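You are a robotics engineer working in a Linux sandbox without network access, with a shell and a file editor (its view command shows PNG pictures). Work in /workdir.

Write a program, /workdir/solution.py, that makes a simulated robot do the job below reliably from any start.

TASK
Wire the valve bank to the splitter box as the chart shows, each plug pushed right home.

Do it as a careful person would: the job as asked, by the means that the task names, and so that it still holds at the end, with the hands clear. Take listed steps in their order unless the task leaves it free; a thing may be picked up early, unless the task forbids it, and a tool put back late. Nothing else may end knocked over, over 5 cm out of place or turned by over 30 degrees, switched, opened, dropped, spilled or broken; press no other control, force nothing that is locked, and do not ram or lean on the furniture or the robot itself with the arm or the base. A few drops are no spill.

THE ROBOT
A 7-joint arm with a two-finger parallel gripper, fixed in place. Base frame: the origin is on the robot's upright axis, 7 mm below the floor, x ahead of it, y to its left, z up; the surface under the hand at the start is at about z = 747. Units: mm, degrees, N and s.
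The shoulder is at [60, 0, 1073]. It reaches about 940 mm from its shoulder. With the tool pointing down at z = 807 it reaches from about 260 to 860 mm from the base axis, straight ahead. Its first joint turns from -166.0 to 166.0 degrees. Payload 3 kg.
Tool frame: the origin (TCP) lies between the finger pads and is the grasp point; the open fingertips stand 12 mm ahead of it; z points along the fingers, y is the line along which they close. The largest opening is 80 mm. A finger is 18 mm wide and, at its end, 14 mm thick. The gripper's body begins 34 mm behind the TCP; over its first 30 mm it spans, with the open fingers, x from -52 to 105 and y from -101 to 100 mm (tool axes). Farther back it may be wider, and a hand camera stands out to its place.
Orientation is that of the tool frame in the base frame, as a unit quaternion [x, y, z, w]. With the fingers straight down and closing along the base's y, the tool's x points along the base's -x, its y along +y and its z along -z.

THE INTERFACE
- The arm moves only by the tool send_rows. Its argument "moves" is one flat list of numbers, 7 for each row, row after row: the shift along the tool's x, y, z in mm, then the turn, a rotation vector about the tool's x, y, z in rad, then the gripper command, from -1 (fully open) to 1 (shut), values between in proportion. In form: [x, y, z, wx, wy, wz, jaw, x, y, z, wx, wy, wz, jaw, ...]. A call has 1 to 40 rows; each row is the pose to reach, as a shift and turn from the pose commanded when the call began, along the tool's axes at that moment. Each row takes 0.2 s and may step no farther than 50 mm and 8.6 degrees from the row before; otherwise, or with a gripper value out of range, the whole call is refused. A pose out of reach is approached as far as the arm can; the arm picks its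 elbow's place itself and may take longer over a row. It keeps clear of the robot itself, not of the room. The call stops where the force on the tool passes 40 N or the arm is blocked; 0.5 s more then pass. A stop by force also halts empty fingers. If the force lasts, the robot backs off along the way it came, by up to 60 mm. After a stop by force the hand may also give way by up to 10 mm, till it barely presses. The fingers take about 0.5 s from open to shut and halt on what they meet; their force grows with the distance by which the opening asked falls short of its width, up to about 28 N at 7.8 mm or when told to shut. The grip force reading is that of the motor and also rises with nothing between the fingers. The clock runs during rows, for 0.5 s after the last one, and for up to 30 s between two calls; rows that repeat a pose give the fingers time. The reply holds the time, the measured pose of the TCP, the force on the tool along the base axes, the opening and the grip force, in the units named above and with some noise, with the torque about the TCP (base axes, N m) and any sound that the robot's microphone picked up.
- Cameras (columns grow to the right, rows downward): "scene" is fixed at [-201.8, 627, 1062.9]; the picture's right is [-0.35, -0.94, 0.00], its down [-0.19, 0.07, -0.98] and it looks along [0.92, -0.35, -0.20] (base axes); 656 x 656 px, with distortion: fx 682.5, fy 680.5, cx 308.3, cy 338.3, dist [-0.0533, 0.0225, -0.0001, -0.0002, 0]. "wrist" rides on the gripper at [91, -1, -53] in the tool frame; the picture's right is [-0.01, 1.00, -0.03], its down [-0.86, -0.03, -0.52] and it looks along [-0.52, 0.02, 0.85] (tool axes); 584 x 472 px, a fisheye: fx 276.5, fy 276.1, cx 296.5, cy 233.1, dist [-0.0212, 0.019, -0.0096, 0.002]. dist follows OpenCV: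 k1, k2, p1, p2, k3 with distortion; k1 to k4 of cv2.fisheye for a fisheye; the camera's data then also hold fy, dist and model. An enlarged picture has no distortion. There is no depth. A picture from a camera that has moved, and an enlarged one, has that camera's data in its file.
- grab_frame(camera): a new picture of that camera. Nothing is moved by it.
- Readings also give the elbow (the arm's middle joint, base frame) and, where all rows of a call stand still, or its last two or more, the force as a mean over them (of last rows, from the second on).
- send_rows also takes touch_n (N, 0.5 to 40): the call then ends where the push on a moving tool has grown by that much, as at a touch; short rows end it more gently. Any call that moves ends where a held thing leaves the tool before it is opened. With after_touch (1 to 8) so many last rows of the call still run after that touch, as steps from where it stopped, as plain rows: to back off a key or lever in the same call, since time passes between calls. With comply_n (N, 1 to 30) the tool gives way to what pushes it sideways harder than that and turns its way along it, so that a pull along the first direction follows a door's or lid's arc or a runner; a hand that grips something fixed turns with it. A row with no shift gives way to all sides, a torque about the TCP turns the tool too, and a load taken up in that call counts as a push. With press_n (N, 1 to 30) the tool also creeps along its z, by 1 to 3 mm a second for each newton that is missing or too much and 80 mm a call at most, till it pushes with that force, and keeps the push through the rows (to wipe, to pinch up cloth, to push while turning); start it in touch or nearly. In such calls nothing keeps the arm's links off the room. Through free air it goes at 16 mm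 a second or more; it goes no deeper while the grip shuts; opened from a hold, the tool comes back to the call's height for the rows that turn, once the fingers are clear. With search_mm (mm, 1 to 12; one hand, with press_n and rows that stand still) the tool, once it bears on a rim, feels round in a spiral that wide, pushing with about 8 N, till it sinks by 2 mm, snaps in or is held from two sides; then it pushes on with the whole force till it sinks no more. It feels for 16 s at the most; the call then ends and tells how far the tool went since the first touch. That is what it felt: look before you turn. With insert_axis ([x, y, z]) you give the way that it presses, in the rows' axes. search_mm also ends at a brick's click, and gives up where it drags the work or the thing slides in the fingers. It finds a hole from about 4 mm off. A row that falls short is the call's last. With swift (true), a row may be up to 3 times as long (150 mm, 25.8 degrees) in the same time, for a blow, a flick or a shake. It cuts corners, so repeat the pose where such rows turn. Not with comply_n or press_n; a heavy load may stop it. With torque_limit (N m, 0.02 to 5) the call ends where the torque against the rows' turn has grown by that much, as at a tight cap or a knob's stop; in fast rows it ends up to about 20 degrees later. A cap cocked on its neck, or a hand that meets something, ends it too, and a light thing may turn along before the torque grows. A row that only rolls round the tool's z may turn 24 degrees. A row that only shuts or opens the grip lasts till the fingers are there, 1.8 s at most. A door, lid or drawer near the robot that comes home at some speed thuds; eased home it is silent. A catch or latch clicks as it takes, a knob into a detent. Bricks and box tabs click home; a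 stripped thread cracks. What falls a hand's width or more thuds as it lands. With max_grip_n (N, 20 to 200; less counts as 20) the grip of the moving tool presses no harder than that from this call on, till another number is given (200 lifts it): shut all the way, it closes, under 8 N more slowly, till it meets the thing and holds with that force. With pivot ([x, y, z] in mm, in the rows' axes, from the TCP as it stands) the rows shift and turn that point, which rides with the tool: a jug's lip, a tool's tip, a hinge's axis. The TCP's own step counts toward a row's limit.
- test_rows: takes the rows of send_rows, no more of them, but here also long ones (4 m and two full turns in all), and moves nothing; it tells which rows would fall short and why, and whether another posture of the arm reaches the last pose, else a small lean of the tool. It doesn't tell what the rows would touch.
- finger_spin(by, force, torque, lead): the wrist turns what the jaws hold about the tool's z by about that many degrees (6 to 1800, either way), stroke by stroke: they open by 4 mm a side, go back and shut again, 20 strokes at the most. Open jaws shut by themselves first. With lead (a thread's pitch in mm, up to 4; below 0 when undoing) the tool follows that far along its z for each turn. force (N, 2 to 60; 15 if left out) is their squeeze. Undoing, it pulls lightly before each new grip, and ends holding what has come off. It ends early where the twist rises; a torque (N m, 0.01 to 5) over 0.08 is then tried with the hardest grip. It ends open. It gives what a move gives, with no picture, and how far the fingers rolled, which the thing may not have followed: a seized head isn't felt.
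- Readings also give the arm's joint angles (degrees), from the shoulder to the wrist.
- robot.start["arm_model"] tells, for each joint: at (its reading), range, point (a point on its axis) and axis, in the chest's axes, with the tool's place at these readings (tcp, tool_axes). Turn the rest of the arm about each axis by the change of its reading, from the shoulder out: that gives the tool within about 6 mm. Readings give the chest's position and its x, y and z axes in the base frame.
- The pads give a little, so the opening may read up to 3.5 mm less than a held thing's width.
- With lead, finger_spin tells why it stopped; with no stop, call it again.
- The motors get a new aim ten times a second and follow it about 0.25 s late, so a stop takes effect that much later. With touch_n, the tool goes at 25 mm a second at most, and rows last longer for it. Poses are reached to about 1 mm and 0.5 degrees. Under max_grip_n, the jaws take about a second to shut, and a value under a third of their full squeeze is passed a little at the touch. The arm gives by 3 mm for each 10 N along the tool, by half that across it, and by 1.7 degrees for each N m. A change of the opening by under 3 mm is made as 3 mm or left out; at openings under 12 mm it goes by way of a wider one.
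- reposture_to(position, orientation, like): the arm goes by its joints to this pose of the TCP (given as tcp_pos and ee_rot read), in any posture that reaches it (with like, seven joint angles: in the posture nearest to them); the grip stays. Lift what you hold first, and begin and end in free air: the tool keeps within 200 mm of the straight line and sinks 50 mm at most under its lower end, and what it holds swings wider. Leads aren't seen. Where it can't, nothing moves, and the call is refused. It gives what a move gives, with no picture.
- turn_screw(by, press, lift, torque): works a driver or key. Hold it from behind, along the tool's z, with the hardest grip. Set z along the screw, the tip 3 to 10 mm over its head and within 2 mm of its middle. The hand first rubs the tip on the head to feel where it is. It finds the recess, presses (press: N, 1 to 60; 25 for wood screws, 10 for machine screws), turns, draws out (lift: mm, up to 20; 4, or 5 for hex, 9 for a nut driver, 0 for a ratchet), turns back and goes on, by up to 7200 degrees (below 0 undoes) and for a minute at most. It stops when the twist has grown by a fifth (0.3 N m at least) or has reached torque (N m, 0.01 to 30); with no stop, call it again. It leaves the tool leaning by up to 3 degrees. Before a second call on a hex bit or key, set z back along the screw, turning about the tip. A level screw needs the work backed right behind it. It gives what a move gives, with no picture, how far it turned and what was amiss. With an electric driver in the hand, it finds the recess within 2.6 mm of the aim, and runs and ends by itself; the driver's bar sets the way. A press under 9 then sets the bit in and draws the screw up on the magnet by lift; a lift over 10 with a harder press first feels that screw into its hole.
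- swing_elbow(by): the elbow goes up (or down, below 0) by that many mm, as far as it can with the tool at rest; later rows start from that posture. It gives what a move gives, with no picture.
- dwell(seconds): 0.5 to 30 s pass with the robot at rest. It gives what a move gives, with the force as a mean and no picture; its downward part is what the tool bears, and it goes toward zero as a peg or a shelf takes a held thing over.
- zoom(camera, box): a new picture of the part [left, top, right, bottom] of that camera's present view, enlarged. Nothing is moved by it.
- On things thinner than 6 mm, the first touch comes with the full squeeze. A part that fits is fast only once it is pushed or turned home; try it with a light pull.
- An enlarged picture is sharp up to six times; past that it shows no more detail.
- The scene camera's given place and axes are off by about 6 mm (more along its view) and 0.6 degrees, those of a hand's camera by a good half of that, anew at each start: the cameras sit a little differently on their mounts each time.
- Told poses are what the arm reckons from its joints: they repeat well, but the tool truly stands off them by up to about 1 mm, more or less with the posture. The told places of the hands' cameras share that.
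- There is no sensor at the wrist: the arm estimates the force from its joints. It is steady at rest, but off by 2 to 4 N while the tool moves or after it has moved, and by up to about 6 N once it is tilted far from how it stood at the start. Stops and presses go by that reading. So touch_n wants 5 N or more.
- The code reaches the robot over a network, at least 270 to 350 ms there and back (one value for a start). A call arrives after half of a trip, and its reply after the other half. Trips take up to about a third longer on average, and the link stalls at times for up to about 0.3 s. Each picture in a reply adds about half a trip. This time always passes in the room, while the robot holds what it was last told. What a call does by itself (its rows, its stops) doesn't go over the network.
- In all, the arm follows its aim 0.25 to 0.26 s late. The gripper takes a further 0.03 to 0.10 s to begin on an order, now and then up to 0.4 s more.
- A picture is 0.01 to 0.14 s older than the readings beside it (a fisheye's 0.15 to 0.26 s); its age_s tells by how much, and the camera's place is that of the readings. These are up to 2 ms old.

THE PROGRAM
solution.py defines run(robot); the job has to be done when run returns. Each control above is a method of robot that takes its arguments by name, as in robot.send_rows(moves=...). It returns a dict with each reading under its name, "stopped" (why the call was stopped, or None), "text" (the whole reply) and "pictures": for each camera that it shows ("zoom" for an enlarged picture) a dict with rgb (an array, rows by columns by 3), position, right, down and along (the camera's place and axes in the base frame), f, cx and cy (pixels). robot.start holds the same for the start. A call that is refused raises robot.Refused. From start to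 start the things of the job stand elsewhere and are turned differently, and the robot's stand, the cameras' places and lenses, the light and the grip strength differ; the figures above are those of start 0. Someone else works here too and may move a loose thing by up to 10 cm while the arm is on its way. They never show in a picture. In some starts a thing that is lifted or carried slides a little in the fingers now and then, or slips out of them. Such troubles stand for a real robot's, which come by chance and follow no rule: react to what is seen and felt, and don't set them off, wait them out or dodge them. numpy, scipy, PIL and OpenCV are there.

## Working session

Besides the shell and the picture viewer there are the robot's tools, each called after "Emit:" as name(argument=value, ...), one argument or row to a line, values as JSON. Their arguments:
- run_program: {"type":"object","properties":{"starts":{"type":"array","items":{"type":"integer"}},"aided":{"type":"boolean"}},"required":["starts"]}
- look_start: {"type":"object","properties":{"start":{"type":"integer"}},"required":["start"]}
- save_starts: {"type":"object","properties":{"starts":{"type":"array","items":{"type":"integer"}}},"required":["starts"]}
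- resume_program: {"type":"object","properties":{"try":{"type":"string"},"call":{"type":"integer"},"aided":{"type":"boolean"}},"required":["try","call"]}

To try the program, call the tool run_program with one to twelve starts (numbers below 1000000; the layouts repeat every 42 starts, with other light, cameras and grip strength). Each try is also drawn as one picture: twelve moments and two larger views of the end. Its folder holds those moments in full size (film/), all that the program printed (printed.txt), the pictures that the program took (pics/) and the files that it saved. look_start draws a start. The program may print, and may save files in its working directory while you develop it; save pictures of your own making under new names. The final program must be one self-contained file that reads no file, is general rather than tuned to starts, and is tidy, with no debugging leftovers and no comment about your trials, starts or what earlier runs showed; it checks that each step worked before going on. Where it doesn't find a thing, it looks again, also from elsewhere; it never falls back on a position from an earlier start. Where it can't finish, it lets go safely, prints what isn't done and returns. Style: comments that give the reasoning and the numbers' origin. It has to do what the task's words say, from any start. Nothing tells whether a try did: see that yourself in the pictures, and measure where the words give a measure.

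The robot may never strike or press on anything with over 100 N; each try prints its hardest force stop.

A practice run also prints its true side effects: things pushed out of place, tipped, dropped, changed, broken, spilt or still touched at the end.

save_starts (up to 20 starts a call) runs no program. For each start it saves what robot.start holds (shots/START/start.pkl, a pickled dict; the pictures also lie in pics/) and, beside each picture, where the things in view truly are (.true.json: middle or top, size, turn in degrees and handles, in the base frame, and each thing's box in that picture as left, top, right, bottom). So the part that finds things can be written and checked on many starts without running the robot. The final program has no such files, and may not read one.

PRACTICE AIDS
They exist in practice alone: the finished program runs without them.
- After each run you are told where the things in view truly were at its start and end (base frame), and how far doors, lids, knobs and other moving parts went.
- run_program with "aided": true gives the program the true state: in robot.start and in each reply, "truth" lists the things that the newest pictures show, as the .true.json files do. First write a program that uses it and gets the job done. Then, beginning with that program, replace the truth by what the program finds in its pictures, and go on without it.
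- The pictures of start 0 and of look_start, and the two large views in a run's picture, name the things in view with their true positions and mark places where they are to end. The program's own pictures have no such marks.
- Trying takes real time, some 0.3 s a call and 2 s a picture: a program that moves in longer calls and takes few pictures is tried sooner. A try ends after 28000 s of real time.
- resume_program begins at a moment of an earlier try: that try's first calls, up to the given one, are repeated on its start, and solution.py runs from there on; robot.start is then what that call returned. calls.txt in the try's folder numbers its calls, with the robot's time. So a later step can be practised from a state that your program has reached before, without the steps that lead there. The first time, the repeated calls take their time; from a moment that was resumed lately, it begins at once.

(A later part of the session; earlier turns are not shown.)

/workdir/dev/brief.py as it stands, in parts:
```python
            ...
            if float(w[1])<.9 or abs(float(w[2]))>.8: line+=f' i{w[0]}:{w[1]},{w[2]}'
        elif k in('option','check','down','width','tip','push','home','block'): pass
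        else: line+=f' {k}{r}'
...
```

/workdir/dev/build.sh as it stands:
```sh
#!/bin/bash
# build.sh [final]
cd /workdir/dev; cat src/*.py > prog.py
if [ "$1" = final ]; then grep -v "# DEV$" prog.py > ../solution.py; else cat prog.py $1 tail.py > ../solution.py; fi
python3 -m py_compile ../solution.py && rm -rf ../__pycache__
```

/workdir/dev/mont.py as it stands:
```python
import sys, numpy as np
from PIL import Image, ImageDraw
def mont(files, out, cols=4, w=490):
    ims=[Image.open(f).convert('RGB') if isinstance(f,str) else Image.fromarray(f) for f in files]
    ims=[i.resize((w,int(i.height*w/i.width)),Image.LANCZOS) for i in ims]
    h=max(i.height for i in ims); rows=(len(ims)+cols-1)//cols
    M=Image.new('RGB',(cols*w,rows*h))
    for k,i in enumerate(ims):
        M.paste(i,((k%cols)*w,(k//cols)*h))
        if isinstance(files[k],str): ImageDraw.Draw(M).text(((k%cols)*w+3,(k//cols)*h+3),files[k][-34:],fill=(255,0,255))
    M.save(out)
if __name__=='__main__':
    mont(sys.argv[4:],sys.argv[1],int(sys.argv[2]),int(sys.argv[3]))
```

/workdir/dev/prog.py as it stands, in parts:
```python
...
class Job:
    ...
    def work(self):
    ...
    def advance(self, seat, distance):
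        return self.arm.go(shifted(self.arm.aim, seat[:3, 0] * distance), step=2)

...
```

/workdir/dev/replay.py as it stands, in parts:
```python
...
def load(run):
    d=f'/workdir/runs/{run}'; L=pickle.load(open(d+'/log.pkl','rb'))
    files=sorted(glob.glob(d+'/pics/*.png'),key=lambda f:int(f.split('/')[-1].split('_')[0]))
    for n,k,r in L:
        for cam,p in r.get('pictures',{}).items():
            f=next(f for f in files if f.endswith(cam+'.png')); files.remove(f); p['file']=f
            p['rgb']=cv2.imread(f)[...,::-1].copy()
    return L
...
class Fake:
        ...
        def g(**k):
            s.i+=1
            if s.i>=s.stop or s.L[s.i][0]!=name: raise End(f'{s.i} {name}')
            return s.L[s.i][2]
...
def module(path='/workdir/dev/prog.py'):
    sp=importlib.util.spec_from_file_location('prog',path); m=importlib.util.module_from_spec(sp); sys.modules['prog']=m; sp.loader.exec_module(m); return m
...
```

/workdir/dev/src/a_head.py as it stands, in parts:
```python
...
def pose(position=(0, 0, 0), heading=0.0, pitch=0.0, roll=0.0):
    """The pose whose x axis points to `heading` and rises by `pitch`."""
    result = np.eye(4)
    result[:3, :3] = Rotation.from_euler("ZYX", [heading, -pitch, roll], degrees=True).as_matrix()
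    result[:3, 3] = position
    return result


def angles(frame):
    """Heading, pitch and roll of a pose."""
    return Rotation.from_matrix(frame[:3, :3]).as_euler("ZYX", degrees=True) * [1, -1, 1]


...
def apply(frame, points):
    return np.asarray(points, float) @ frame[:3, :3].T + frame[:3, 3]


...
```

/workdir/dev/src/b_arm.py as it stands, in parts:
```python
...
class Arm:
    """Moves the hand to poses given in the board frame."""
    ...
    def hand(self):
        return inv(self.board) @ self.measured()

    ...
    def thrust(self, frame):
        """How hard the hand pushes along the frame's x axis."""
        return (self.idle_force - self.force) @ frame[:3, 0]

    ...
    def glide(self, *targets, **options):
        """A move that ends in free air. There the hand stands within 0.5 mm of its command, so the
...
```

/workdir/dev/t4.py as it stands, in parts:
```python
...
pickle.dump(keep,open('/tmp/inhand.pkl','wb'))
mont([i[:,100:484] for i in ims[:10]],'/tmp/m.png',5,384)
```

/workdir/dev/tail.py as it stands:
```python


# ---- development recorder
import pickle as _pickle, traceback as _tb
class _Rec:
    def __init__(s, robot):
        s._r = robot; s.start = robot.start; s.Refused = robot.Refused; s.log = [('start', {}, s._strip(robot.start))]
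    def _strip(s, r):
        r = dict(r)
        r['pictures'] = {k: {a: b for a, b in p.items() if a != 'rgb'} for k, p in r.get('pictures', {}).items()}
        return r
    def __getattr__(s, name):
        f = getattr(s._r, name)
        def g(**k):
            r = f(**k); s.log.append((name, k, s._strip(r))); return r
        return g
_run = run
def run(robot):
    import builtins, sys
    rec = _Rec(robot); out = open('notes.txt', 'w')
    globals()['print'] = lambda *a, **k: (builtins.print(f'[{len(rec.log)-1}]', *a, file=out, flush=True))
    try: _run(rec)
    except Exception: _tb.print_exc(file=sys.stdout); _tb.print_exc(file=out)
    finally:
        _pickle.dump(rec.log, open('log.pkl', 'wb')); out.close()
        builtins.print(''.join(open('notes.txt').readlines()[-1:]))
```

View /workdir/runs/014_start0/film.png

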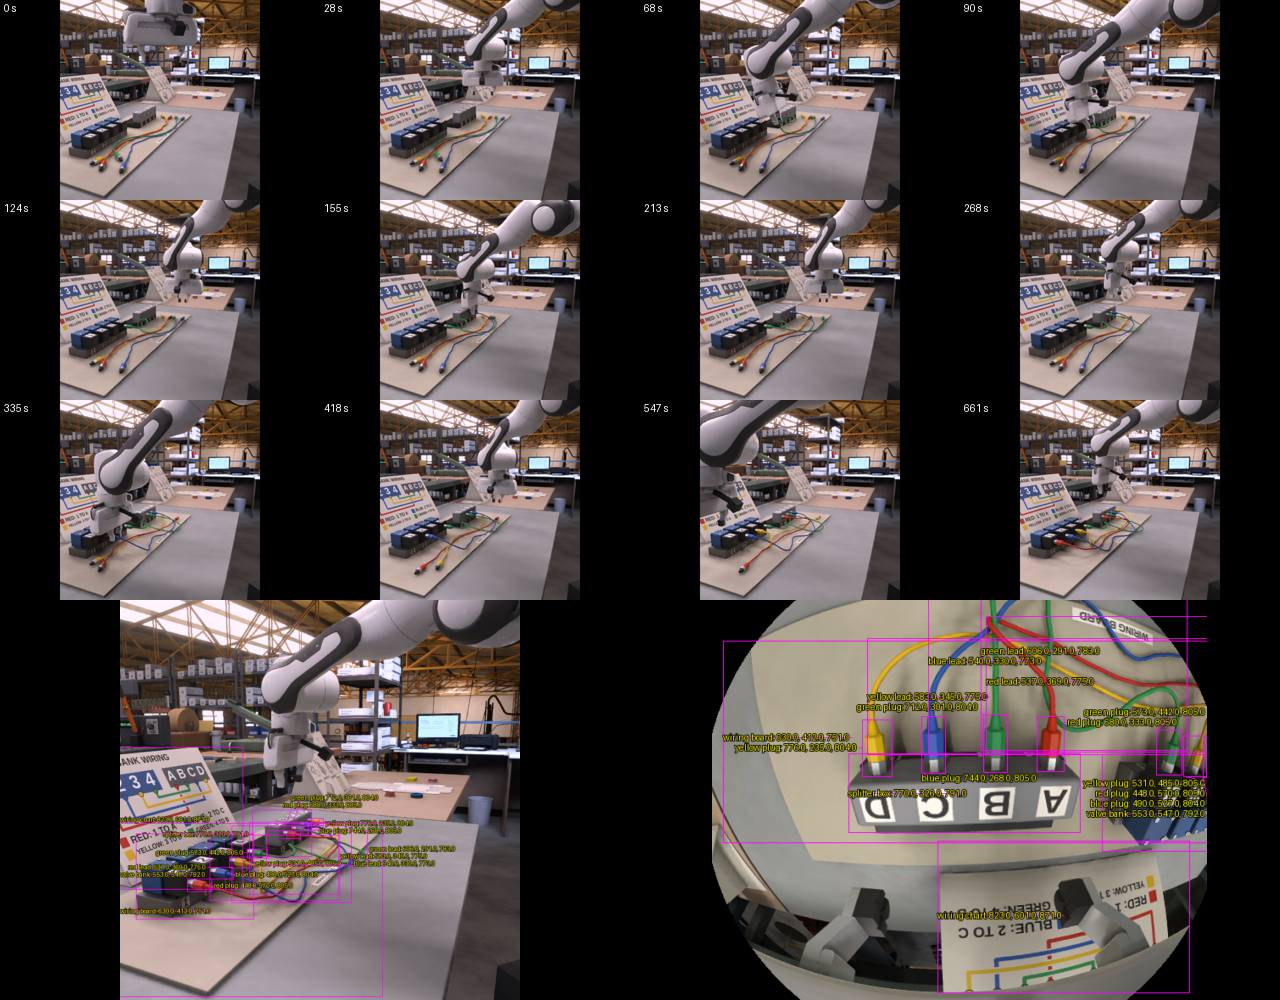

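```bash
cd /workdir; cat > dev/pushes.py <<'E'
import sys,glob,re
for d in sorted(glob.glob('/workdir/runs/'+sys.argv[1]+'*')):
    print('==',d.split('/')[-1]); line=''; name=''
    for l in open(d+'/notes.txt'):
        m=re.match(r'\[(\d+)\]\s+(\S+)(.*)',l)
        if not m: continue
        n,k,r=m.groups(); w=[x.rstrip('.') for x in re.findall(r'-?\d[\d.]*',r)]
        if k=='DO': x=r.split(); name=x[0][0]+x[4]
        elif k=='tip': line=f'{n} {name} ({w[1]},{w[2]})'; steps=[]
        elif k in('push','home','feel'): steps.append((w,'snap' in r,k))
        elif k in('JAM','HOME'):
            P=[s for s in steps if s[2]!='home']; full=len(sys.argv)>2
            show=steps if full else [P[-1]]+[s for s in steps if s[1]]+([steps[-1]] if k=='HOME' else [])
            print(line,' '.join(f'{w[0]}({w[1]},{w[2]})F{w[3]},{w[4]},{w[5]}{"*" if s else ""}' for w,s,_ in show),k)
E
python3 dev/pushes.py 014
```

```text
== 014_start0
40 g4 (-0.2,0) 1.9(-0.1,-0.1)F12,1,-4 JAM
48 g4 (-0.3,-0.1) 6.1(0.3,-0.5)F2,-1,-1 11.7(0.3,-0.9)F15,-2,-1* 12.5(0.1,-1.1)F21,-3,-3 HOME
80 bC (-0.2,0.4) 4.3(-0.2,0.2)F5,-1,-1 9.9(-0.2,0.3)F10,-0,-2* 10.6(-0.2,0.2)F18,-2,-4 HOME
128 gB (0.2,-0.2) 0.3(-0.1,0.4)F14,-0,-2 JAM
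136 gB (0.4,-0) 3.8(0.3,0.3)F4,-0,1 9.9(0.3,0.3)F9,-2,-3* 10.7(0.2,0.3)F17,-4,-6 HOME
185 b2 (-0.1,0.1) -0.5(-0,0.1)F13,1,-3 JAM
192 b2 (0,-0.5) 4(-0.2,-0)F11,1,-4 9.5(-0,0.3)F15,1,-5* 9.7(0,0.4)F22,2,-7 HOME
242 rA (-0.3,0) 4.4(0,0.1)F6,-1,1 9.7(0,0.1)F11,-2,-2* 10.5(0.2,0.1)F17,-3,-4 HOME
273 y3 (0,0.4) 3.9(-0.2,0.2)F11,-1,-4 9.4(0.1,0.4)F16,1,-5* 10(0.1,0.4)F22,0,-7 HOME
321 r1 (0.1,-0.2) 4.1(-0.1,0.1)F6,1,-5 8.8(0.1,0.3)F9,2,-5* 10.4(0,0.1)F17,2,-7 HOME
354 yD (-0.2,-0) 4.3(0.2,0.4)F8,-1,-1 8.2(-0.2,0.8)F9,-0,-1* 8.9(-0.2,0.5)F15,-3,-4 HOME
== 014_start1
39 g4 (-0.4,0.2) 4.7(-0.5,-0.1)F4,3,0 10.7(-0.4,-0.4)F10,2,-1* 12(-0.1,-0.5)F19,2,-5 HOME
86 gB (-0.5,0.4) 4.7(-0.4,0)F7,-1,-1 9.7(-0.2,0.1)F11,-3,-2* 10.7(-0.5,0.1)F19,-5,-5 HOME
119 bC (0.1,0.5) 4.5(-0.3,-0.3)F5,-1,-2 10.8(-0.3,-0.2)F13,-2,-4* 11.8(-0.5,-0.1)F19,-5,-5 HOME
167 b2 (0,-0.2) 3.7(-0.3,-0.2)F10,-0,-3 10.1(0.2,-0.8)F25,-0,-8* 10.2(0.2,-0.7)F28,-1,-9 HOME
218 rA (-0.1,-0) 4.5(0,-0)F6,2,-2 10(-0.2,0.2)F11,-1,-3* 10.9(-0.1,0.2)F20,-2,-7 HOME
250 y3 (0.3,0) -0.1(-0.2,0.3)F15,-0,-5 JAM
258 y3 (0.4,-0.3) 4.5(-0.1,-0.3)F6,-1,-2 9.3(-0.2,-0.1)F14,-0,-4* 11.2(-0.1,0)F22,-0,-7 HOME
290 yD (0.4,0.2) 5(-0.3,0.3)F4,-2,-2 10.3(-0.4,0.5)F6,-1,-4* 10.6(-0.4,0.4)F17,-4,-5 HOME
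322 r1 (0.3,-0.4) 4.2(-0.2,0.3)F8,0,0 10.4(-0.2,0.4)F11,1,-2* 10.8(-0.1,0.4)F21,1,-4 HOME
== 014_start27
39 g4 (0.2,0) 4(0.2,-0.4)F7,-1,-2 11.6(0.2,-0.4)F15,-1,-4* 12.5(0.1,-0.6)F21,-2,-6 HOME
72 rA (-0.3,-0.4) 5.3(0.1,-0.7)F3,-0,1 10.9(0.1,-0.6)F9,-2,-0* 11.9(0,-0.8)F17,-4,-3 HOME
104 b2 (-0.2,-0.4) 1.3(0.1,-0.1)F12,1,-4 JAM
112 b2 (0,-0.2) 5.2(0.1,0)F5,-1,-1 10.4(0.1,-0.2)F10,-1,-3* 11.9(-0.1,-0.3)F17,-1,-5 HOME
144 y3 (0.2,0.6) 1.7(-0.4,0)F13,0,-5 JAM
152 y3 (-0.1,-0) 4.9(-0.1,-0)F8,-0,-3 9.7(0,0)F16,0,-5* 11.6(-0.1,-0.6)F23,-0,-8 HOME
185 gB (0,-0.5) 4.4(0.2,-0.2)F5,-2,-1 9.5(-0.1,-0.1)F11,-2,-2* 10.9(-0.2,0.1)F18,-3,-4 HOME
219 bC (-0,-0.4) 0.5(-0.1,-0.2)F14,-3,-4 JAM
228 bC (-0.3,-0.5) 4.6(0.2,-0.2)F8,-1,-2 10.7(0.1,-0.2)F17,-4,-4* 11(-0,-0.2)F25,-5,-6 HOME
264 yD (0.1,0.1) 1.3(-0.2,-0.1)F15,-4,-4 JAM
273 yD (0.4,0.2) 4.1(-0.1,-0.2)F5,-1,-1 10.7(-0.1,0.1)F11,-4,-4* 11(-0.2,0.1)F16,-5,-5 HOME
307 r1 (-0.1,-0.5) 3.8(-0,0.3)F5,-1,-0 10.2(-0,0)F13,0,-3* 10.8(0.3,0.1)F18,2,-5 HOME
== 014_start4
39 g4 (0.1,-0.3) 0.4(-0.4,-0.2)F14,1,-4 JAM
47 g4 (-0.2,0.3) 3.6(-0.2,0.2)F6,-1,-1 10.3(-0,-0)F14,1,-5* 10.8(0,0)F20,-1,-8 HOME
79 bC (0.1,-0.1) 4.9(0.3,-0.1)F4,-0,-3 10.4(-0.1,-0)F8,-1,-5* 10.6(-0.3,0.1)F15,-2,-8 HOME
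126 gB (0.4,0.6) 3.6(-0.2,0.5)F9,-1,-1 8.3(0.1,0.5)F13,-2,-6* 10.1(-0.3,0.3)F20,-5,-9 HOME
177 b2 (0.3,-0.2) 0.2(-0,0.1)F13,-0,-4 JAM
185 b2 (0.1,-0.3) 4.3(-0.1,-0.2)F7,1,-2 9.3(-0.2,0.2)F14,1,-5* 10.4(-0.1,-0.1)F23,2,-8 HOME
236 rA (0.2,-0.6) 1.2(-0.3,-0.6)F14,-2,-4 JAM
244 rA (-0.4,-0.3) 3.9(0,-0.5)F3,0,-2 10.8(-0.1,-0.2)F9,1,-3* 11.1(-0,-0.2)F17,-1,-6 HOME
276 y3 (-0.2,0.4) 4.4(-0.1,-0)F11,1,-4 9.3(-0.1,-0.1)F17,1,-6* 10.2(-0,0.2)F26,1,-8 HOME
310 yD (0.5,0.2) 4.4(-0.2,-0.2)F6,-1,-0 9.4(-0.7,0.1)F12,-1,-3* 11(-0.5,0.2)F17,-2,-5 HOME
343 r1 (-0.2,0.2) 0.2(-0.1,0.5)F14,3,-5 JAM
351 r1 (-0.2,0.3) 3.7(-0.2,-0)F5,0,-3 9.1(-0,0.4)F11,1,-4* 10.6(-0.1,0.4)F17,1,-6 HOME
```

```bash
cd /workdir/dev; cat > t7.py <<'E'
from replay import *; from numpy.linalg import inv
m=module(); m.print=lambda *a:None; out=[]
for run in sys.argv[1:]:
    L=load(run); R=Fake(L); rec={}; st={}
    fh=m.find_held_plug; en=m.Job.enter; ph=m.Job.press_home
    def h(view,colour,guess,scale):
        r=fh(view,colour,guess,scale); st['s']=dict(view=view,colour=colour,guess=guess,scale=scale,found=r,hand=job.arm.hand); return r
    def e(self,held,seat,feel):
        i0=R.i; r=en(self,held,seat,feel); hs=[]
        for l in L[i0+1:R.i+1]: self.arm.reply=l[2]; hs.append((self.arm.hand,self.arm.idle_force-self.arm.force))
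        out.append(dict(st['s'],run=run,i=R.i,held=held,seat=seat,ok=r,hands=hs)); return r
    m.find_held_plug=h; m.Job.enter=e
    try: job=m.Job(R,m.Arm(R)); job.work()
    except End as x: print(x)
    m.find_held_plug=fh; m.Job.enter=en
pickle.dump(out,open(f'/tmp/ent_{sys.argv[1]}.pkl','wb'))
E
(python3 t7.py 014_start0 014_start1 & python3 t7.py 014_start27 014_start4; wait)
cat > t8.py <<'E'
from replay import *; from numpy.linalg import inv
m=module(); O=sum((pickle.load(open(f,'rb')) for f in sorted(glob.glob('/tmp/ent_014*'))),[])
for k,o in enumerate(O):
    if k and not O[k-1]['ok']: continue
    s=o['scale']; tip=np.array([32*s,0,0]); g=O[k+1] if not o['ok'] else o
    f=lambda hand,held:(m.apply(inv(o['seat'])@hand@held,tip)-tip+(10.6*s,0,0))
    print(o['run'][9:],o['i'],o['colour'][0],round(m.angles(o['held'])[1]),'JAM' if not o['ok'] else 'ok ',*[f(h,o['held']).round(1) for h,_ in o['hands'][1:4]], *(['->']+[f(h,o['held']).round(1) for h,_ in g['hands'][1:4]]+['d',(m.apply(inv(o['held'])@g['held'],tip)-tip).round(1)] if g is not o else []))
E
python3 t8.py | sed 's/  */ /g'
```

```text
0 44 g 18 JAM [-2.5 -0.1 0. ] [ 0.7 0.3 -0.2] [ 1.8 -0.1 -0.2] -> [-2.9 -0.6 0.6] [ 0.1 -0.2 0.4] [ 1.5 -0.3 0.2] d [ 1.3 0.1 -0.5]
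0 83 b 4 ok [-2.2 -0.1 0.4] [0.5 0.2 0.2] [ 2.6 -0.2 -0.1]
0 132 g 5 JAM [-2.3 0.2 -0.3] [ 0. -0.2 0.1] [ 0.1 -0.2 0.1] -> [-3. 0. 0.] [ 0. -0.4 -0.2] [ 0.2 -0.3 -0.1] d [ 1. 0.4 -0. ]
0 188 b 4 JAM [-1.3 0. 0.1] [-0.6 -0. -0. ] [-0.5 -0. -0. ] -> [-2.5 -0. -0.2] [-0.4 -0.3 0.3] [ 2. -0.1 0.3] d [ 0.3 -0. 0. ]
0 245 r 5 ok [-2.7 -0.3 -0.1] [ 0.2 0.3 -0.3] [ 2.8 -0.1 -0.4]
0 277 y 5 ok [-2.2 -0. 0.5] [ 0.1 -0.3 0.2] [ 1.5 -0.1 0.2]
0 324 r 5 ok [-2.3 0. -0.2] [ 0.5 -0. 0.1] [ 2.4 -0. 0.1]
0 358 y 4 ok [-1.6 -0.2 0.1] [-0.7 -0.1 0.2] [ 2. -0.1 0.2]
1 42 g 16 ok [-1.5 -0.4 0.3] [0.6 0.1 0.1] [ 3.1 -0.3 -0.6]
1 89 g 5 ok [-1.9 -0.4 0.4] [ 0.8 -0.2 0.2] [ 3.1 -0.4 0. ]
1 122 b 5 ok [-1.6 0.1 0.6] [1.6 0.1 0.2] [ 2.7 -0.2 -0.4]
1 171 b 4 ok [-2.2 0. -0.2] [ 0. -0.2 -0.2] [ 1.7 -0.1 -0.3]
1 221 r 5 ok [-1.8 -0.1 -0.1] [ 0.6 -0.5 0.4] [ 2.6 -0.1 -0.2]
1 254 y 5 JAM [-1.4 0.2 -0.1] [-0.3 -0.3 -0. ] [-0.1 -0.2 0.1] -> [-3.4 0.4 0.3] [-0.2 0.2 0.9] [1.1 0.1 0.4] d [ 0.8 -0. 0.1]
1 293 y 5 ok [-2.5 0.4 0.2] [ 0.1 -0. 0.1] [ 3.3 -0.2 0.5]
1 325 r 4 ok [-1.9 0.3 -0.4] [0.3 0.1 0.1] [ 2.9 -0.4 0.2]
27 42 g -20 ok [-2.1 0.1 0.1] [1.3 0.1 0.1] [ 2.7 -0.3 -0.3]
27 75 r 15 ok [-2.1 -0.3 -0.3] [ 1.1 -0. -0.2] [ 3.4 0.1 -0.4]
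27 108 b 5 JAM [-2.5 -0.2 -0.5] [ 1.1 0.5 -0.4] [ 1.3 0.2 -0.4] -> [-2.1 0.1 -0. ] [0.6 0.2 0.4] [ 2.7 0.2 -0.1] d [ 0.1 -0.1 -0.1]
27 148 y 21 JAM [-2.1 0.2 0.6] [ 1. -0.3 0.4] [ 1.8 -0.4 -0.1] -> [-1.4 -0.7 0.3] [ 1.2 -1. 0.8] [ 2.5 -0.8 0.2] d [-0.3 0.5 -0.3]
27 188 g 0 ok [-1.5 0.1 -0.5] [ 0.7 0.1 -0.4] [ 2.6 0. -0.3]
27 224 b 4 JAM [-1.9 -0.1 -0.5] [ 0.3 0.1 -0.4] [ 0.4 0.1 -0.4] -> [-2.8 -0.5 -0.1] [ 0.2 -0.4 0. ] [ 1.7 -0.4 0. ] d [ 0.5 -0.2 0. ]
27 269 y 10 JAM [-1.6 0.1 0.1] [ 1. 0.2 -0.1] [ 1. 0.2 -0.1] -> [-1. 0.4 0.3] [0.7 0.2 0.2] [ 2.4 -0.1 -0.1] d [-0.4 0.2 -0.2]
27 312 r 5 ok [-2.1 -0.2 -0.6] [ 0.4 -0. -0.6] [ 0.5 -0. -0.6]
4 43 g 20 JAM [-2. 0.1 -0.4] [ 0.2 -0.5 -0.3] [ 0.3 -0.4 -0.3] -> [-2.4 -0.5 0.5] [ 0.4 -0.4 0.1] [ 2.2 -0.2 0.4] d [ 0. 0.5 -0.1]
4 82 b 4 ok [-1.5 0.1 -0.1] [ 1.1 -0.4 -0.1] [ 3.4 0. -0.2]
4 130 g 4 ok [-2.1 0.5 0.7] [-0.2 -0.4 0.3] [ 1.3 -0.1 0.3]
4 181 b 5 JAM [-1.3 0.3 -0.3] [ 0.1 -0.1 -0.2] [ 0.2 -0.1 -0.2] -> [-2.4 0.4 -0.1] [-0.1 0.4 -0.5] [ 0.1 0.4 -0.4] d [ 0. -0.4 -0. ]
4 240 r 5 JAM [-2.1 0.2 -0.6] [ 1.1 -0.2 -0.6] [ 1. -0.2 -0.6] -> [-2. -0.3 -0.1] [0.9 0.4 0.1] [ 3.7 0.1 -0.3] d [ 0.2 -0.2 -0.1]
4 281 y 5 ok [-2. -0.2 0.3] [ 0.4 -0.2 0.1] [ 1.9 -0.1 0.1]
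4 313 y 5 ok [-1.9 0.5 0.2] [ 0.7 -0.3 0.1] [2.4 0. 0. ]
4 347 r 20 JAM [-1.6 -0.3 0.3] [-0.2 0. 0.5] [ 0. -0.1 0.4] -> [-2.6 -0.3 0.7] [0.4 0.2 0.8] [ 1.7 -0.1 0.5] d [ 0.3 -0. -0.1]
```

```bash
cd /workdir/dev; cat > /tmp/t1.py <<'E'

_enter = Job.enter
def enter(self, held, seat, feel):
    arm = self.arm
    if not getattr(self, 'probed', None) == len(self.bench.seated):
        self.probed = len(self.bench.seated)
        tip = lambda: apply(inv(seat) @ arm.hand @ held, (self.nose, 0, 0)).round(1)
        for y, z in [(0, .7), (0, -.3), (0, 1.3), (0, .2), (0, 1.8), (0, -.8), (.7, .7), (-.7, .7), (0, 2.3), (1.3, .7), (-1.3, .7), (0, -1.3), (0, .7)]:
            s2 = seat @ pose((0, y, z))
            far, near = (s2 @ pose((-self.nose - gap, 0, 0)) @ inv(held) for gap in (8, 2))
            arm.glide(far, near, step=3)
            self.advance(seat, 3); a = tip()
            self.advance(seat, 2); b = tip(); f = arm.thrust(seat)
            print('PROBE', y, z, a, b, round(f))
            arm.glide(far, step=4)
    return _enter(self, held, seat @ pose((0, 0, .7)), feel)
Job.enter = enter
_turn = Job.take_turn
def turn(self, ports):
    if len(self.bench.seated) >= 3: raise SystemError('enough')
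    _turn(self, ports)
Job.take_turn = turn
_r0 = run
def run(robot):
    try: _r0(robot)
    except SystemError: print('probed')
E
./build.sh /tmp/t1.py
```

```text
(no output)
```

Emit:
run_program(
  starts=[2,3,6],
  aided=true,
)

```text
start 2: the program ran to its end; ended at 555 s after 324 calls; force stops 0; side effects: none; picture: runs/015_start2/film.png
truly, at the start (base frame, mm): yellow lead middle [607.0, 392.0, 752.0]; yellow plug middle [390.0, 586.0, 756.0], turned 56.0 degrees; yellow plug middle [813.0, 193.0, 756.0], turned -127.0 degrees; red lead middle [536.0, 404.0, 752.0]; red plug middle [330.0, 583.0, 756.0], turned 66.0 degrees; red plug middle [744.0, 224.0, 756.0], turned -141.0 degrees; green lead middle [546.0, 344.0, 752.0]; green plug middle [334.0, 535.0, 756.0], turned 70.0 degrees; green plug middle [769.0, 160.0, 756.0], turned -112.0 degrees; blue lead middle [523.0, 321.0, 751.0]; blue plug middle [315.0, 517.0, 756.0], turned 42.0 degrees; blue plug middle [746.0, 143.0, 756.0], turned -131.0 degrees
truly, at the end (base frame, mm): yellow lead middle [607.0, 392.0, 752.0]; yellow plug middle [390.0, 586.0, 756.0], turned 56.0 degrees; yellow plug middle [813.0, 192.0, 756.0], turned -128.0 degrees; red lead middle [544.0, 402.0, 752.0]; red plug middle [330.0, 583.0, 756.0], turned 65.0 degrees; red plug middle [718.0, 192.0, 756.0], turned -171.0 degrees; green lead middle [564.0, 220.0, 755.0]; green plug middle [566.0, 456.0, 799.0], turned -40.0 degrees; green plug middle [771.0, 72.0, 748.0], turned -102.0 degrees; blue lead middle [536.0, 322.0, 766.0]; blue plug middle [474.0, 534.0, 799.0], turned -40.0 degrees; blue plug middle [751.0, 300.0, 799.0], turned -40.0 degrees; splitter box middle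 [772.0, 361.0, 785.0], turned -40.0 degrees; wiring board middle [624.0, 433.0, 745.0], turned -40.0 degrees; wiring chart middle [799.0, 641.0, 878.0], turned -40.0 degrees; valve bank middle [535.0, 560.0, 786.0], turned -40.0 degrees
[324] probed

start 3: the program ran to its end; ended at 443 s after 280 calls; force stops 0; side effects: none; picture: runs/015_start3/film.png
truly, at the start (base frame, mm): yellow lead middle [665.0, 263.0, 750.0]; yellow plug middle [468.0, 482.0, 754.0], turned 42.0 degrees; yellow plug middle [862.0, 45.0, 754.0], turned -138.0 degrees; red lead middle [617.0, 267.0, 750.0]; red plug middle [419.0, 485.0, 754.0], turned 42.0 degrees; red plug middle [814.0, 48.0, 754.0], turned -138.0 degrees; green lead middle [611.0, 222.0, 750.0]; green plug middle [421.0, 433.0, 754.0], turned 44.0 degrees; green plug middle [792.0, 11.0, 754.0], turned -139.0 degrees; blue lead middle [591.0, 225.0, 751.0]; blue plug middle [386.0, 413.0, 754.0], turned 57.0 degrees; blue plug middle [767.0, -1.0, 754.0], turned -138.0 degrees; valve bank middle [615.0, 440.0, 783.0], turned -48.0 degrees; wiring board middle [686.0, 303.0, 743.0], turned -48.0 degrees
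truly, at the end (base frame, mm): yellow lead middle [662.0, 243.0, 762.0]; yellow plug middle [592.0, 379.0, 797.0], turned -48.0 degrees; yellow plug middle [850.0, 41.0, 754.0], turned -116.0 degrees; red lead middle [598.0, 273.0, 762.0]; red plug middle [415.0, 472.0, 754.0], turned -7.0 degrees; red plug middle [734.0, 221.0, 796.0], turned -46.0 degrees; green lead middle [625.0, 209.0, 760.0]; green plug middle [632.0, 336.0, 796.0], turned -48.0 degrees; green plug middle [785.0, 1.0, 754.0], turned 52.0 degrees; blue lead middle [587.0, 222.0, 750.0]; blue plug middle [381.0, 416.0, 754.0], turned 58.0 degrees; blue plug middle [767.0, -3.0, 754.0], turned -135.0 degrees; valve bank middle [616.0, 441.0, 783.0], turned -48.0 degrees; wiring board middle [687.0, 303.0, 743.0], turned -48.0 degrees; wiring chart middle [906.0, 479.0, 874.0], turned -49.0 degrees; splitter box middle [823.0, 211.0, 782.0], turned -48.0 degrees
[280] probed

start 6: the program ran to its end; ended at 582 s after 340 calls; force stops 0; side effects: none; picture: runs/015_start6/film.png
truly, at the start (base frame, mm): yellow lead middle [638.0, -13.0, 751.0]; yellow plug middle [600.0, 278.0, 755.0], turned 8.0 degrees; yellow plug middle [677.0, -304.0, 755.0], turned -172.0 degrees; red lead middle [598.0, -2.0, 751.0]; red plug middle [557.0, 271.0, 755.0], turned 0.0 degrees; red plug middle [639.0, -276.0, 755.0], turned -163.0 degrees; green lead middle [575.0, -17.0, 751.0]; green plug middle [533.0, 265.0, 755.0], turned 12.0 degrees; green plug middle [595.0, -302.0, 755.0], turned -174.0 degrees; blue lead middle [533.0, 3.0, 751.0]; blue plug middle [495.0, 294.0, 755.0], turned 8.0 degrees; blue plug middle [572.0, -288.0, 755.0], turned -172.0 degrees; splitter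 box middle [738.0, -146.0, 783.0], turned -82.0 degrees
truly, at the end (base frame, mm): yellow lead middle [594.0, -51.0, 761.0]; yellow plug middle [644.0, 125.0, 796.0], turned -83.0 degrees; yellow plug middle [672.0, -305.0, 755.0], turned 178.0 degrees; red lead middle [590.0, 17.0, 764.0]; red plug middle [568.0, 275.0, 755.0], turned 10.0 degrees; red plug middle [673.0, -87.0, 797.0], turned -82.0 degrees; green lead middle [588.0, -11.0, 751.0]; green plug middle [529.0, 259.0, 755.0], turned 38.0 degrees; green plug middle [618.0, -292.0, 755.0], turned 177.0 degrees; blue lead middle [539.0, -2.0, 759.0]; blue plug middle [637.0, 183.0, 796.0], turned -83.0 degrees; blue plug middle [571.0, -281.0, 755.0], turned -172.0 degrees; splitter box middle [739.0, -146.0, 783.0], turned -83.0 degrees; wiring board middle [679.0, 7.0, 744.0], turned -82.0 degrees; wiring chart middle [959.0, 29.0, 879.0], turned -84.0 degrees; valve bank middle [698.0, 161.0, 784.0], turned -82.0 degrees
[340] probed
```

```bash
cd /workdir; python3 - <<'E'
import glob,re
for d in sorted(glob.glob('runs/015*')):
    for l in open(d+'/notes.txt'):
        if 'DO' in l or 'held' in l or 'rim' in l or 'JAM' in l or 'Setb' in l: print('\n'+l.strip(),end=' ')
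        if 'PROBE' in l:
            w=[float(x) for x in re.findall(r'-?\d[\d.]*',l)][1:]
            print(f'({w[3]},{w[4]}):{w[5]-w[2]:.1f}/{w[8]:.0f}',end=' ')
E
```

```text
[28] DO green plug for port 4 pinch 
[44] DO green plug for port B pinch 
[60] DO blue plug for port C straight 
[69]   held 1 1.0 [[1.6, 0.5, -0.7], [1.6, 0.5, -0.8]] -0.0 
[69]   rim [0.67 0.4  0.2  4.9 ] (-0.2,0.5):1.4/2 (-0.1,-0.0):0.5/5 (-0.2,1.0):1.4/3 (-0.0,0.1):1.3/2 (0.4,1.5):0.9/5 (0.2,-0.7):0.3/7 (0.5,0.4):1.0/3 (-0.5,0.5):0.7/6 (-0.4,2.2):0.0/9 (0.9,0.1):0.7/2 (-1.0,0.1):0.3/8 (-0.0,-1.2):0.0/7 (-0.2,0.9):1.3/2 
[143] DO red plug for port A pinch 
[159] DO green plug for port 4 straight 
[168]   held 1 1.0 [[1.7, 0.3, -0.6], [1.7, 0.4, -1.5]] -1.6 
[168]   rim [0.77 0.3  0.2  4.9 ] (0.3,-0.2):1.6/3 (0.3,-0.2):1.6/2 (-0.1,1.8):0.6/5 (0.2,-0.3):1.8/1 (0.3,1.2):0.8/3 (-0.2,-0.6):1.1/0 (0.4,1.2):1.1/0 (-0.7,0.9):0.7/3 (-0.1,2.2):0.3/4 (1.8,0.8):1.4/3 (-1.1,0.5):0.3/4 (-0.5,-1.1):1.9/0 (-0.1,0.4):2.1/3 
[244] DO blue plug for port 2 straight 
[253]   held 1 1.0 [[1.6, 0.7, -0.7], [1.6, 0.8, -0.7]] -0.0 
[253]   rim [ 0.84  0.3  -0.1   4.9 ] (0.1,0.6):1.0/5 (0.0,-0.5):0.1/8 (-0.3,1.0):0.7/7 (-0.5,-0.5):1.7/4 (-0.4,1.4):0.5/7 (0.1,-0.8):0.0/8 (0.4,-0.0):1.0/5 (-0.6,0.1):0.8/6 (-0.3,1.1):0.6/7 (1.0,0.2):0.4/6 (-1.0,-0.1):0.4/5 (-0.5,-1.1):0.0/10 (-0.5,0.2):0.9/3 
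[28] DO green plug for port 4 straight 
[37]   held 1 0.97 [[3.7, -0.2, -2.0], [3.7, -0.1, -1.3]] 1.3 
[39]   held 1 0.99 [[0.3, 0.2, -0.9], [0.3, 0.3, -0.3]] 1.1 
[39]   rim [ 0.67  0.2  -0.3   4.9 ] (-0.5,0.6):1.3/5 (-0.1,-0.4):1.2/2 (-0.2,1.7):0.1/9 (0.1,0.1):0.8/1 (0.0,2.0):0.0/8 (-0.0,-0.8):1.6/1 (1.1,0.9):1.4/3 (-0.7,0.6):0.8/4 (0.0,2.4):0.0/7 (1.4,0.2):1.2/0 (-1.2,0.8):1.2/4 (-0.1,-1.0):1.5/1 (-0.2,0.9):1.0/3 
[114] DO red plug for port A straight 
[123]   held 1 0.9 [[3.2, 0.1, -2.7], [3.1, 0.1, -1.0]] 3.0 
[125]   held 1 0.96 [[-0.2, -0.0, -0.3], [-0.2, -0.0, -0.8]] -0.9 
[125]   rim [ 0.32  0.3  -0.6   4.9 ] (0.5,0.2):1.4/1 (0.1,-0.8):1.2/4 (0.2,0.7):1.4/1 (0.3,0.4):1.0/2 (-0.0,1.2):0.7/4 (0.7,-1.3):1.1/2 (0.3,0.1):1.0/2 (-0.3,0.3):1.3/1 (-0.6,1.8):0.1/6 (1.4,0.5):1.0/2 (-1.0,0.6):0.9/3 (0.2,-1.0):1.1/3 (0.1,0.4):1.1/1 
[200] DO yellow plug for port 3 straight 
[209]   held 1 0.9 [[2.4, 0.1, -2.2], [2.4, 0.1, -0.8]] 2.6 
[209]   rim [ 0.47  0.4  -0.4   4.9 ] (0.3,0.4):0.8/3 (0.5,-0.4):1.1/3 (-0.1,1.6):1.1/3 (0.0,0.3):0.8/0 (0.5,2.2):0.0/10 (-0.2,-0.7):0.5/4 (0.4,1.2):0.7/3 (-1.2,1.0):0.9/3 (0.2,2.3):0.0/7 (1.4,0.9):1.1/3 (-0.8,0.7):1.0/2 (-0.1,-1.4):0.5/3 (-0.1,0.8):0.8/1 
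[28] DO yellow plug for port 3 straight 
[37]   held 1 0.96 [[2.7, 0.2, -2.0], [2.7, 0.2, -0.8]] 2.2 
[37]   rim [ 0.55  0.3  -0.3   5.  ] (0.1,1.2):0.8/2 (-0.3,-0.1):1.8/2 (-0.3,1.4):0.4/2 (0.5,0.1):1.7/1 (-0.6,1.5):1.6/4 (-0.2,-1.0):1.3/2 (0.5,0.5):1.3/3 (-1.0,1.2):1.0/2 (0.0,2.4):0.1/7 (0.7,0.5):1.5/2 (-1.6,0.6):1.3/3 (-0.2,-1.0):1.4/3 (0.1,0.8):1.2/1 
[111] DO blue plug for port 2 straight 
[120]   held 1 1.0 [[2.3, 0.4, -1.0], [2.3, 0.4, -0.8]] 0.4 
[120]   rim [ 0.73  0.3  -0.3   5.  ] (-0.3,0.4):1.2/2 (-0.3,-0.8):1.7/2 (0.0,1.3):0.8/4 (-0.4,-0.0):1.5/3 (-0.1,1.6):-0.1/7 (-0.1,-0.9):1.5/3 (0.2,0.5):1.3/3 (-1.2,0.6):0.9/3 (-0.3,1.9):0.0/8 (1.2,0.7):1.1/3 (-1.1,0.6):1.1/3 (0.2,-1.1):0.9/5 (-0.4,0.7):1.4/2 
[194] DO green plug for port 4 pinch 
[201] Setback: the fingers did not close on the plug alone 
[213] DO red plug for port A pinch 
[229] DO green plug for port 4 pinch 
[245] DO green plug for port B pinch 
[261] DO red plug for port A straight 
[270]   held 1 1.0 [[1.8, 0.6, -1.4], [1.8, 0.5, -1.1]] 0.5 
[270]   rim [ 0.65  0.5  -0.2   5.  ] (-0.3,0.9):1.5/2 (0.3,0.2):1.1/3 (0.2,1.5):0.4/7 (-0.5,0.7):1.0/2 (-0.2,2.0):0.4/7 (-0.2,-0.9):2.5/-1 (0.5,1.2):1.6/3 (-0.8,-0.0):1.9/4 (0.0,2.5):0.6/6 (0.9,1.1):1.5/2 (-0.8,0.8):1.3/3 (0.1,-1.3):1.9/2 (-0.0,0.5):1.6/3 
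```

```bash
cd /workdir; sed -i "s/'home','block')/'home','block','PROBE')/" dev/brief.py; python3 dev/brief.py 015; grep -A9 "^\[194\]" runs/015_start6/notes.txt | cut -c1-170 | head -24
```

```text
== 015_start2
 calibrated 39 39 [-1.42 0.67 -6.96 -0.09 0.04 0.1] 1.003 [159.7 39.9] 0.01
28 g4 pinch
44 gB pinch
60 bC strai h1.0(1.6,-0.8,-0.0) r0.67(0.4,0.2) H 0.9 F15 e5
143 rA pinch
159 g4 strai h1.0(1.7,-1.5,-1.6) r0.77(0.3,0.2) H 2.5 F21 e5
244 b2 strai h1.0(1.6,-0.7,-0.0) r0.84(0.3,-0.1) H 0.4 F24 e4 probed
== 015_start3
 calibrated 39 39 [-2.17 2.86 1.92 0.12 0.1 -0.04] 0.989 [160. 40.] 0.01
28 g4 strai h0.97(3.7,-1.3,1.3) h0.99(0.3,-0.3,1.1) r0.67(0.2,-0.3) H 1.6 F20 e3
114 rA strai h0.9(3.1,-1.0,3.0) h0.96(-0.2,-0.8,-0.9) r0.32(0.3,-0.6) H 1.5 F17 e2
200 y3 strai h0.9(2.4,-0.8,2.6) r0.47(0.4,-0.4) H 1.3 F28 e5 probed
== 015_start6
 calibrated 38 38 [-6.66 0.59 -2.91 0.05 0.05 0.24] 0.971 [159.8 39.9] 0.02
28 y3 strai h0.96(2.7,-0.8,2.2) r0.55(0.3,-0.3) H 1.4 F16 e4
111 b2 strai h1.0(2.3,-0.8,0.4) r0.73(0.3,-0.3) H 1.5 F16 e3 i3:1.0,-0.9
194 g4 pinch Setback: the fingers did not close on the plug alone i3:1.0,-1.
213 rA pinch
229 g4 pinch
245 gB pinch
261 rA strai h1.0(1.8,-1.1,0.5) r0.65(0.5,-0.2) H 2.4 F16 e3 probed
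[194]   option red plug for port 1 [-273.  -86.    7.] [176.  -0.] 0.0 ('pinch', np.float64(19.8), array([156., -30.]))
[194]   option green plug for port 4 [-269. -109.    7.] [-174.   -0.] 0.0 ('pinch', np.float64(22.8), array([-154.,  -45.]))
[194] DO green plug for port 4 pinch
[196]   check 1.0 [-0.5 -0.4 -0. ] [ 0.6 -0.  -0. ]
[199]   down [0.2 0.1 0.3] [-0.  2.  3.] 33.8 None
[200]   width 0.0 14.6
[201] Setback: the fingers did not close on the plug alone
[205]   block 0 [-0.3  0.9] 0.06
[205]   inspect 2 1.0 [-0.3  0.1]
[205]   inspect 3 1.0 [-1.   0.3]
[207]   block 1 [-0.1 -0.3] -0.01
[213]   option red plug for port A [271. -77.   7.] [12. -0.] 0.0 ('pinch', np.float64(13.8), array([ 12., -30.]))
```

```bash
cd /workdir/dev; cat > shot.py <<'E'
"""shot.py run call... : pictures at or just before the given calls"""
from replay import *
L=load(sys.argv[1]); ims=[]
for c in map(int,sys.argv[2:]):
    while not L[c][2].get('pictures'): c-=1
    im=list(L[c][2]['pictures'].values())[-1]['rgb'].copy(); cv2.putText(im,str(c),(5,25),0,.8,(255,0,255),2); ims.append(cv2.resize(im,(584,472)))
mont(ims,'/tmp/m.png',min(len(ims),3),584)
E
python3 shot.py 015_start6 192 196 227; grep -A8 "^\[229\]" ../runs/015_start6/notes.txt | cut -c1-170 | head -7
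```

```text
[229]   option red plug for port 1 [-274.  -85.    7.] [179.  -0.] 0.0 ('pinch', np.float64(18.9), array([159., -15.]))
[229]   option green plug for port 4 [-268. -105.    7.] [-164.   -0.] 0.36 ('pinch', np.float64(24.0), array([-124.,   -0.]))
[229] DO green plug for port 4 pinch
[231]   check 1.0 [-0.2 -0.4 -0. ] [ 0.1 -0.   0. ]
[234]   down [-0.5  0.4  0.2] [-1. -1.  0.] 38.4 None
[235]   width 7.6 14.6
[245]   option green plug for port B [ 289. -123.    7.] [ 3. -0.] 0.0 ('pinch', np.float64(14.0), array([ 3., -0.]))
```

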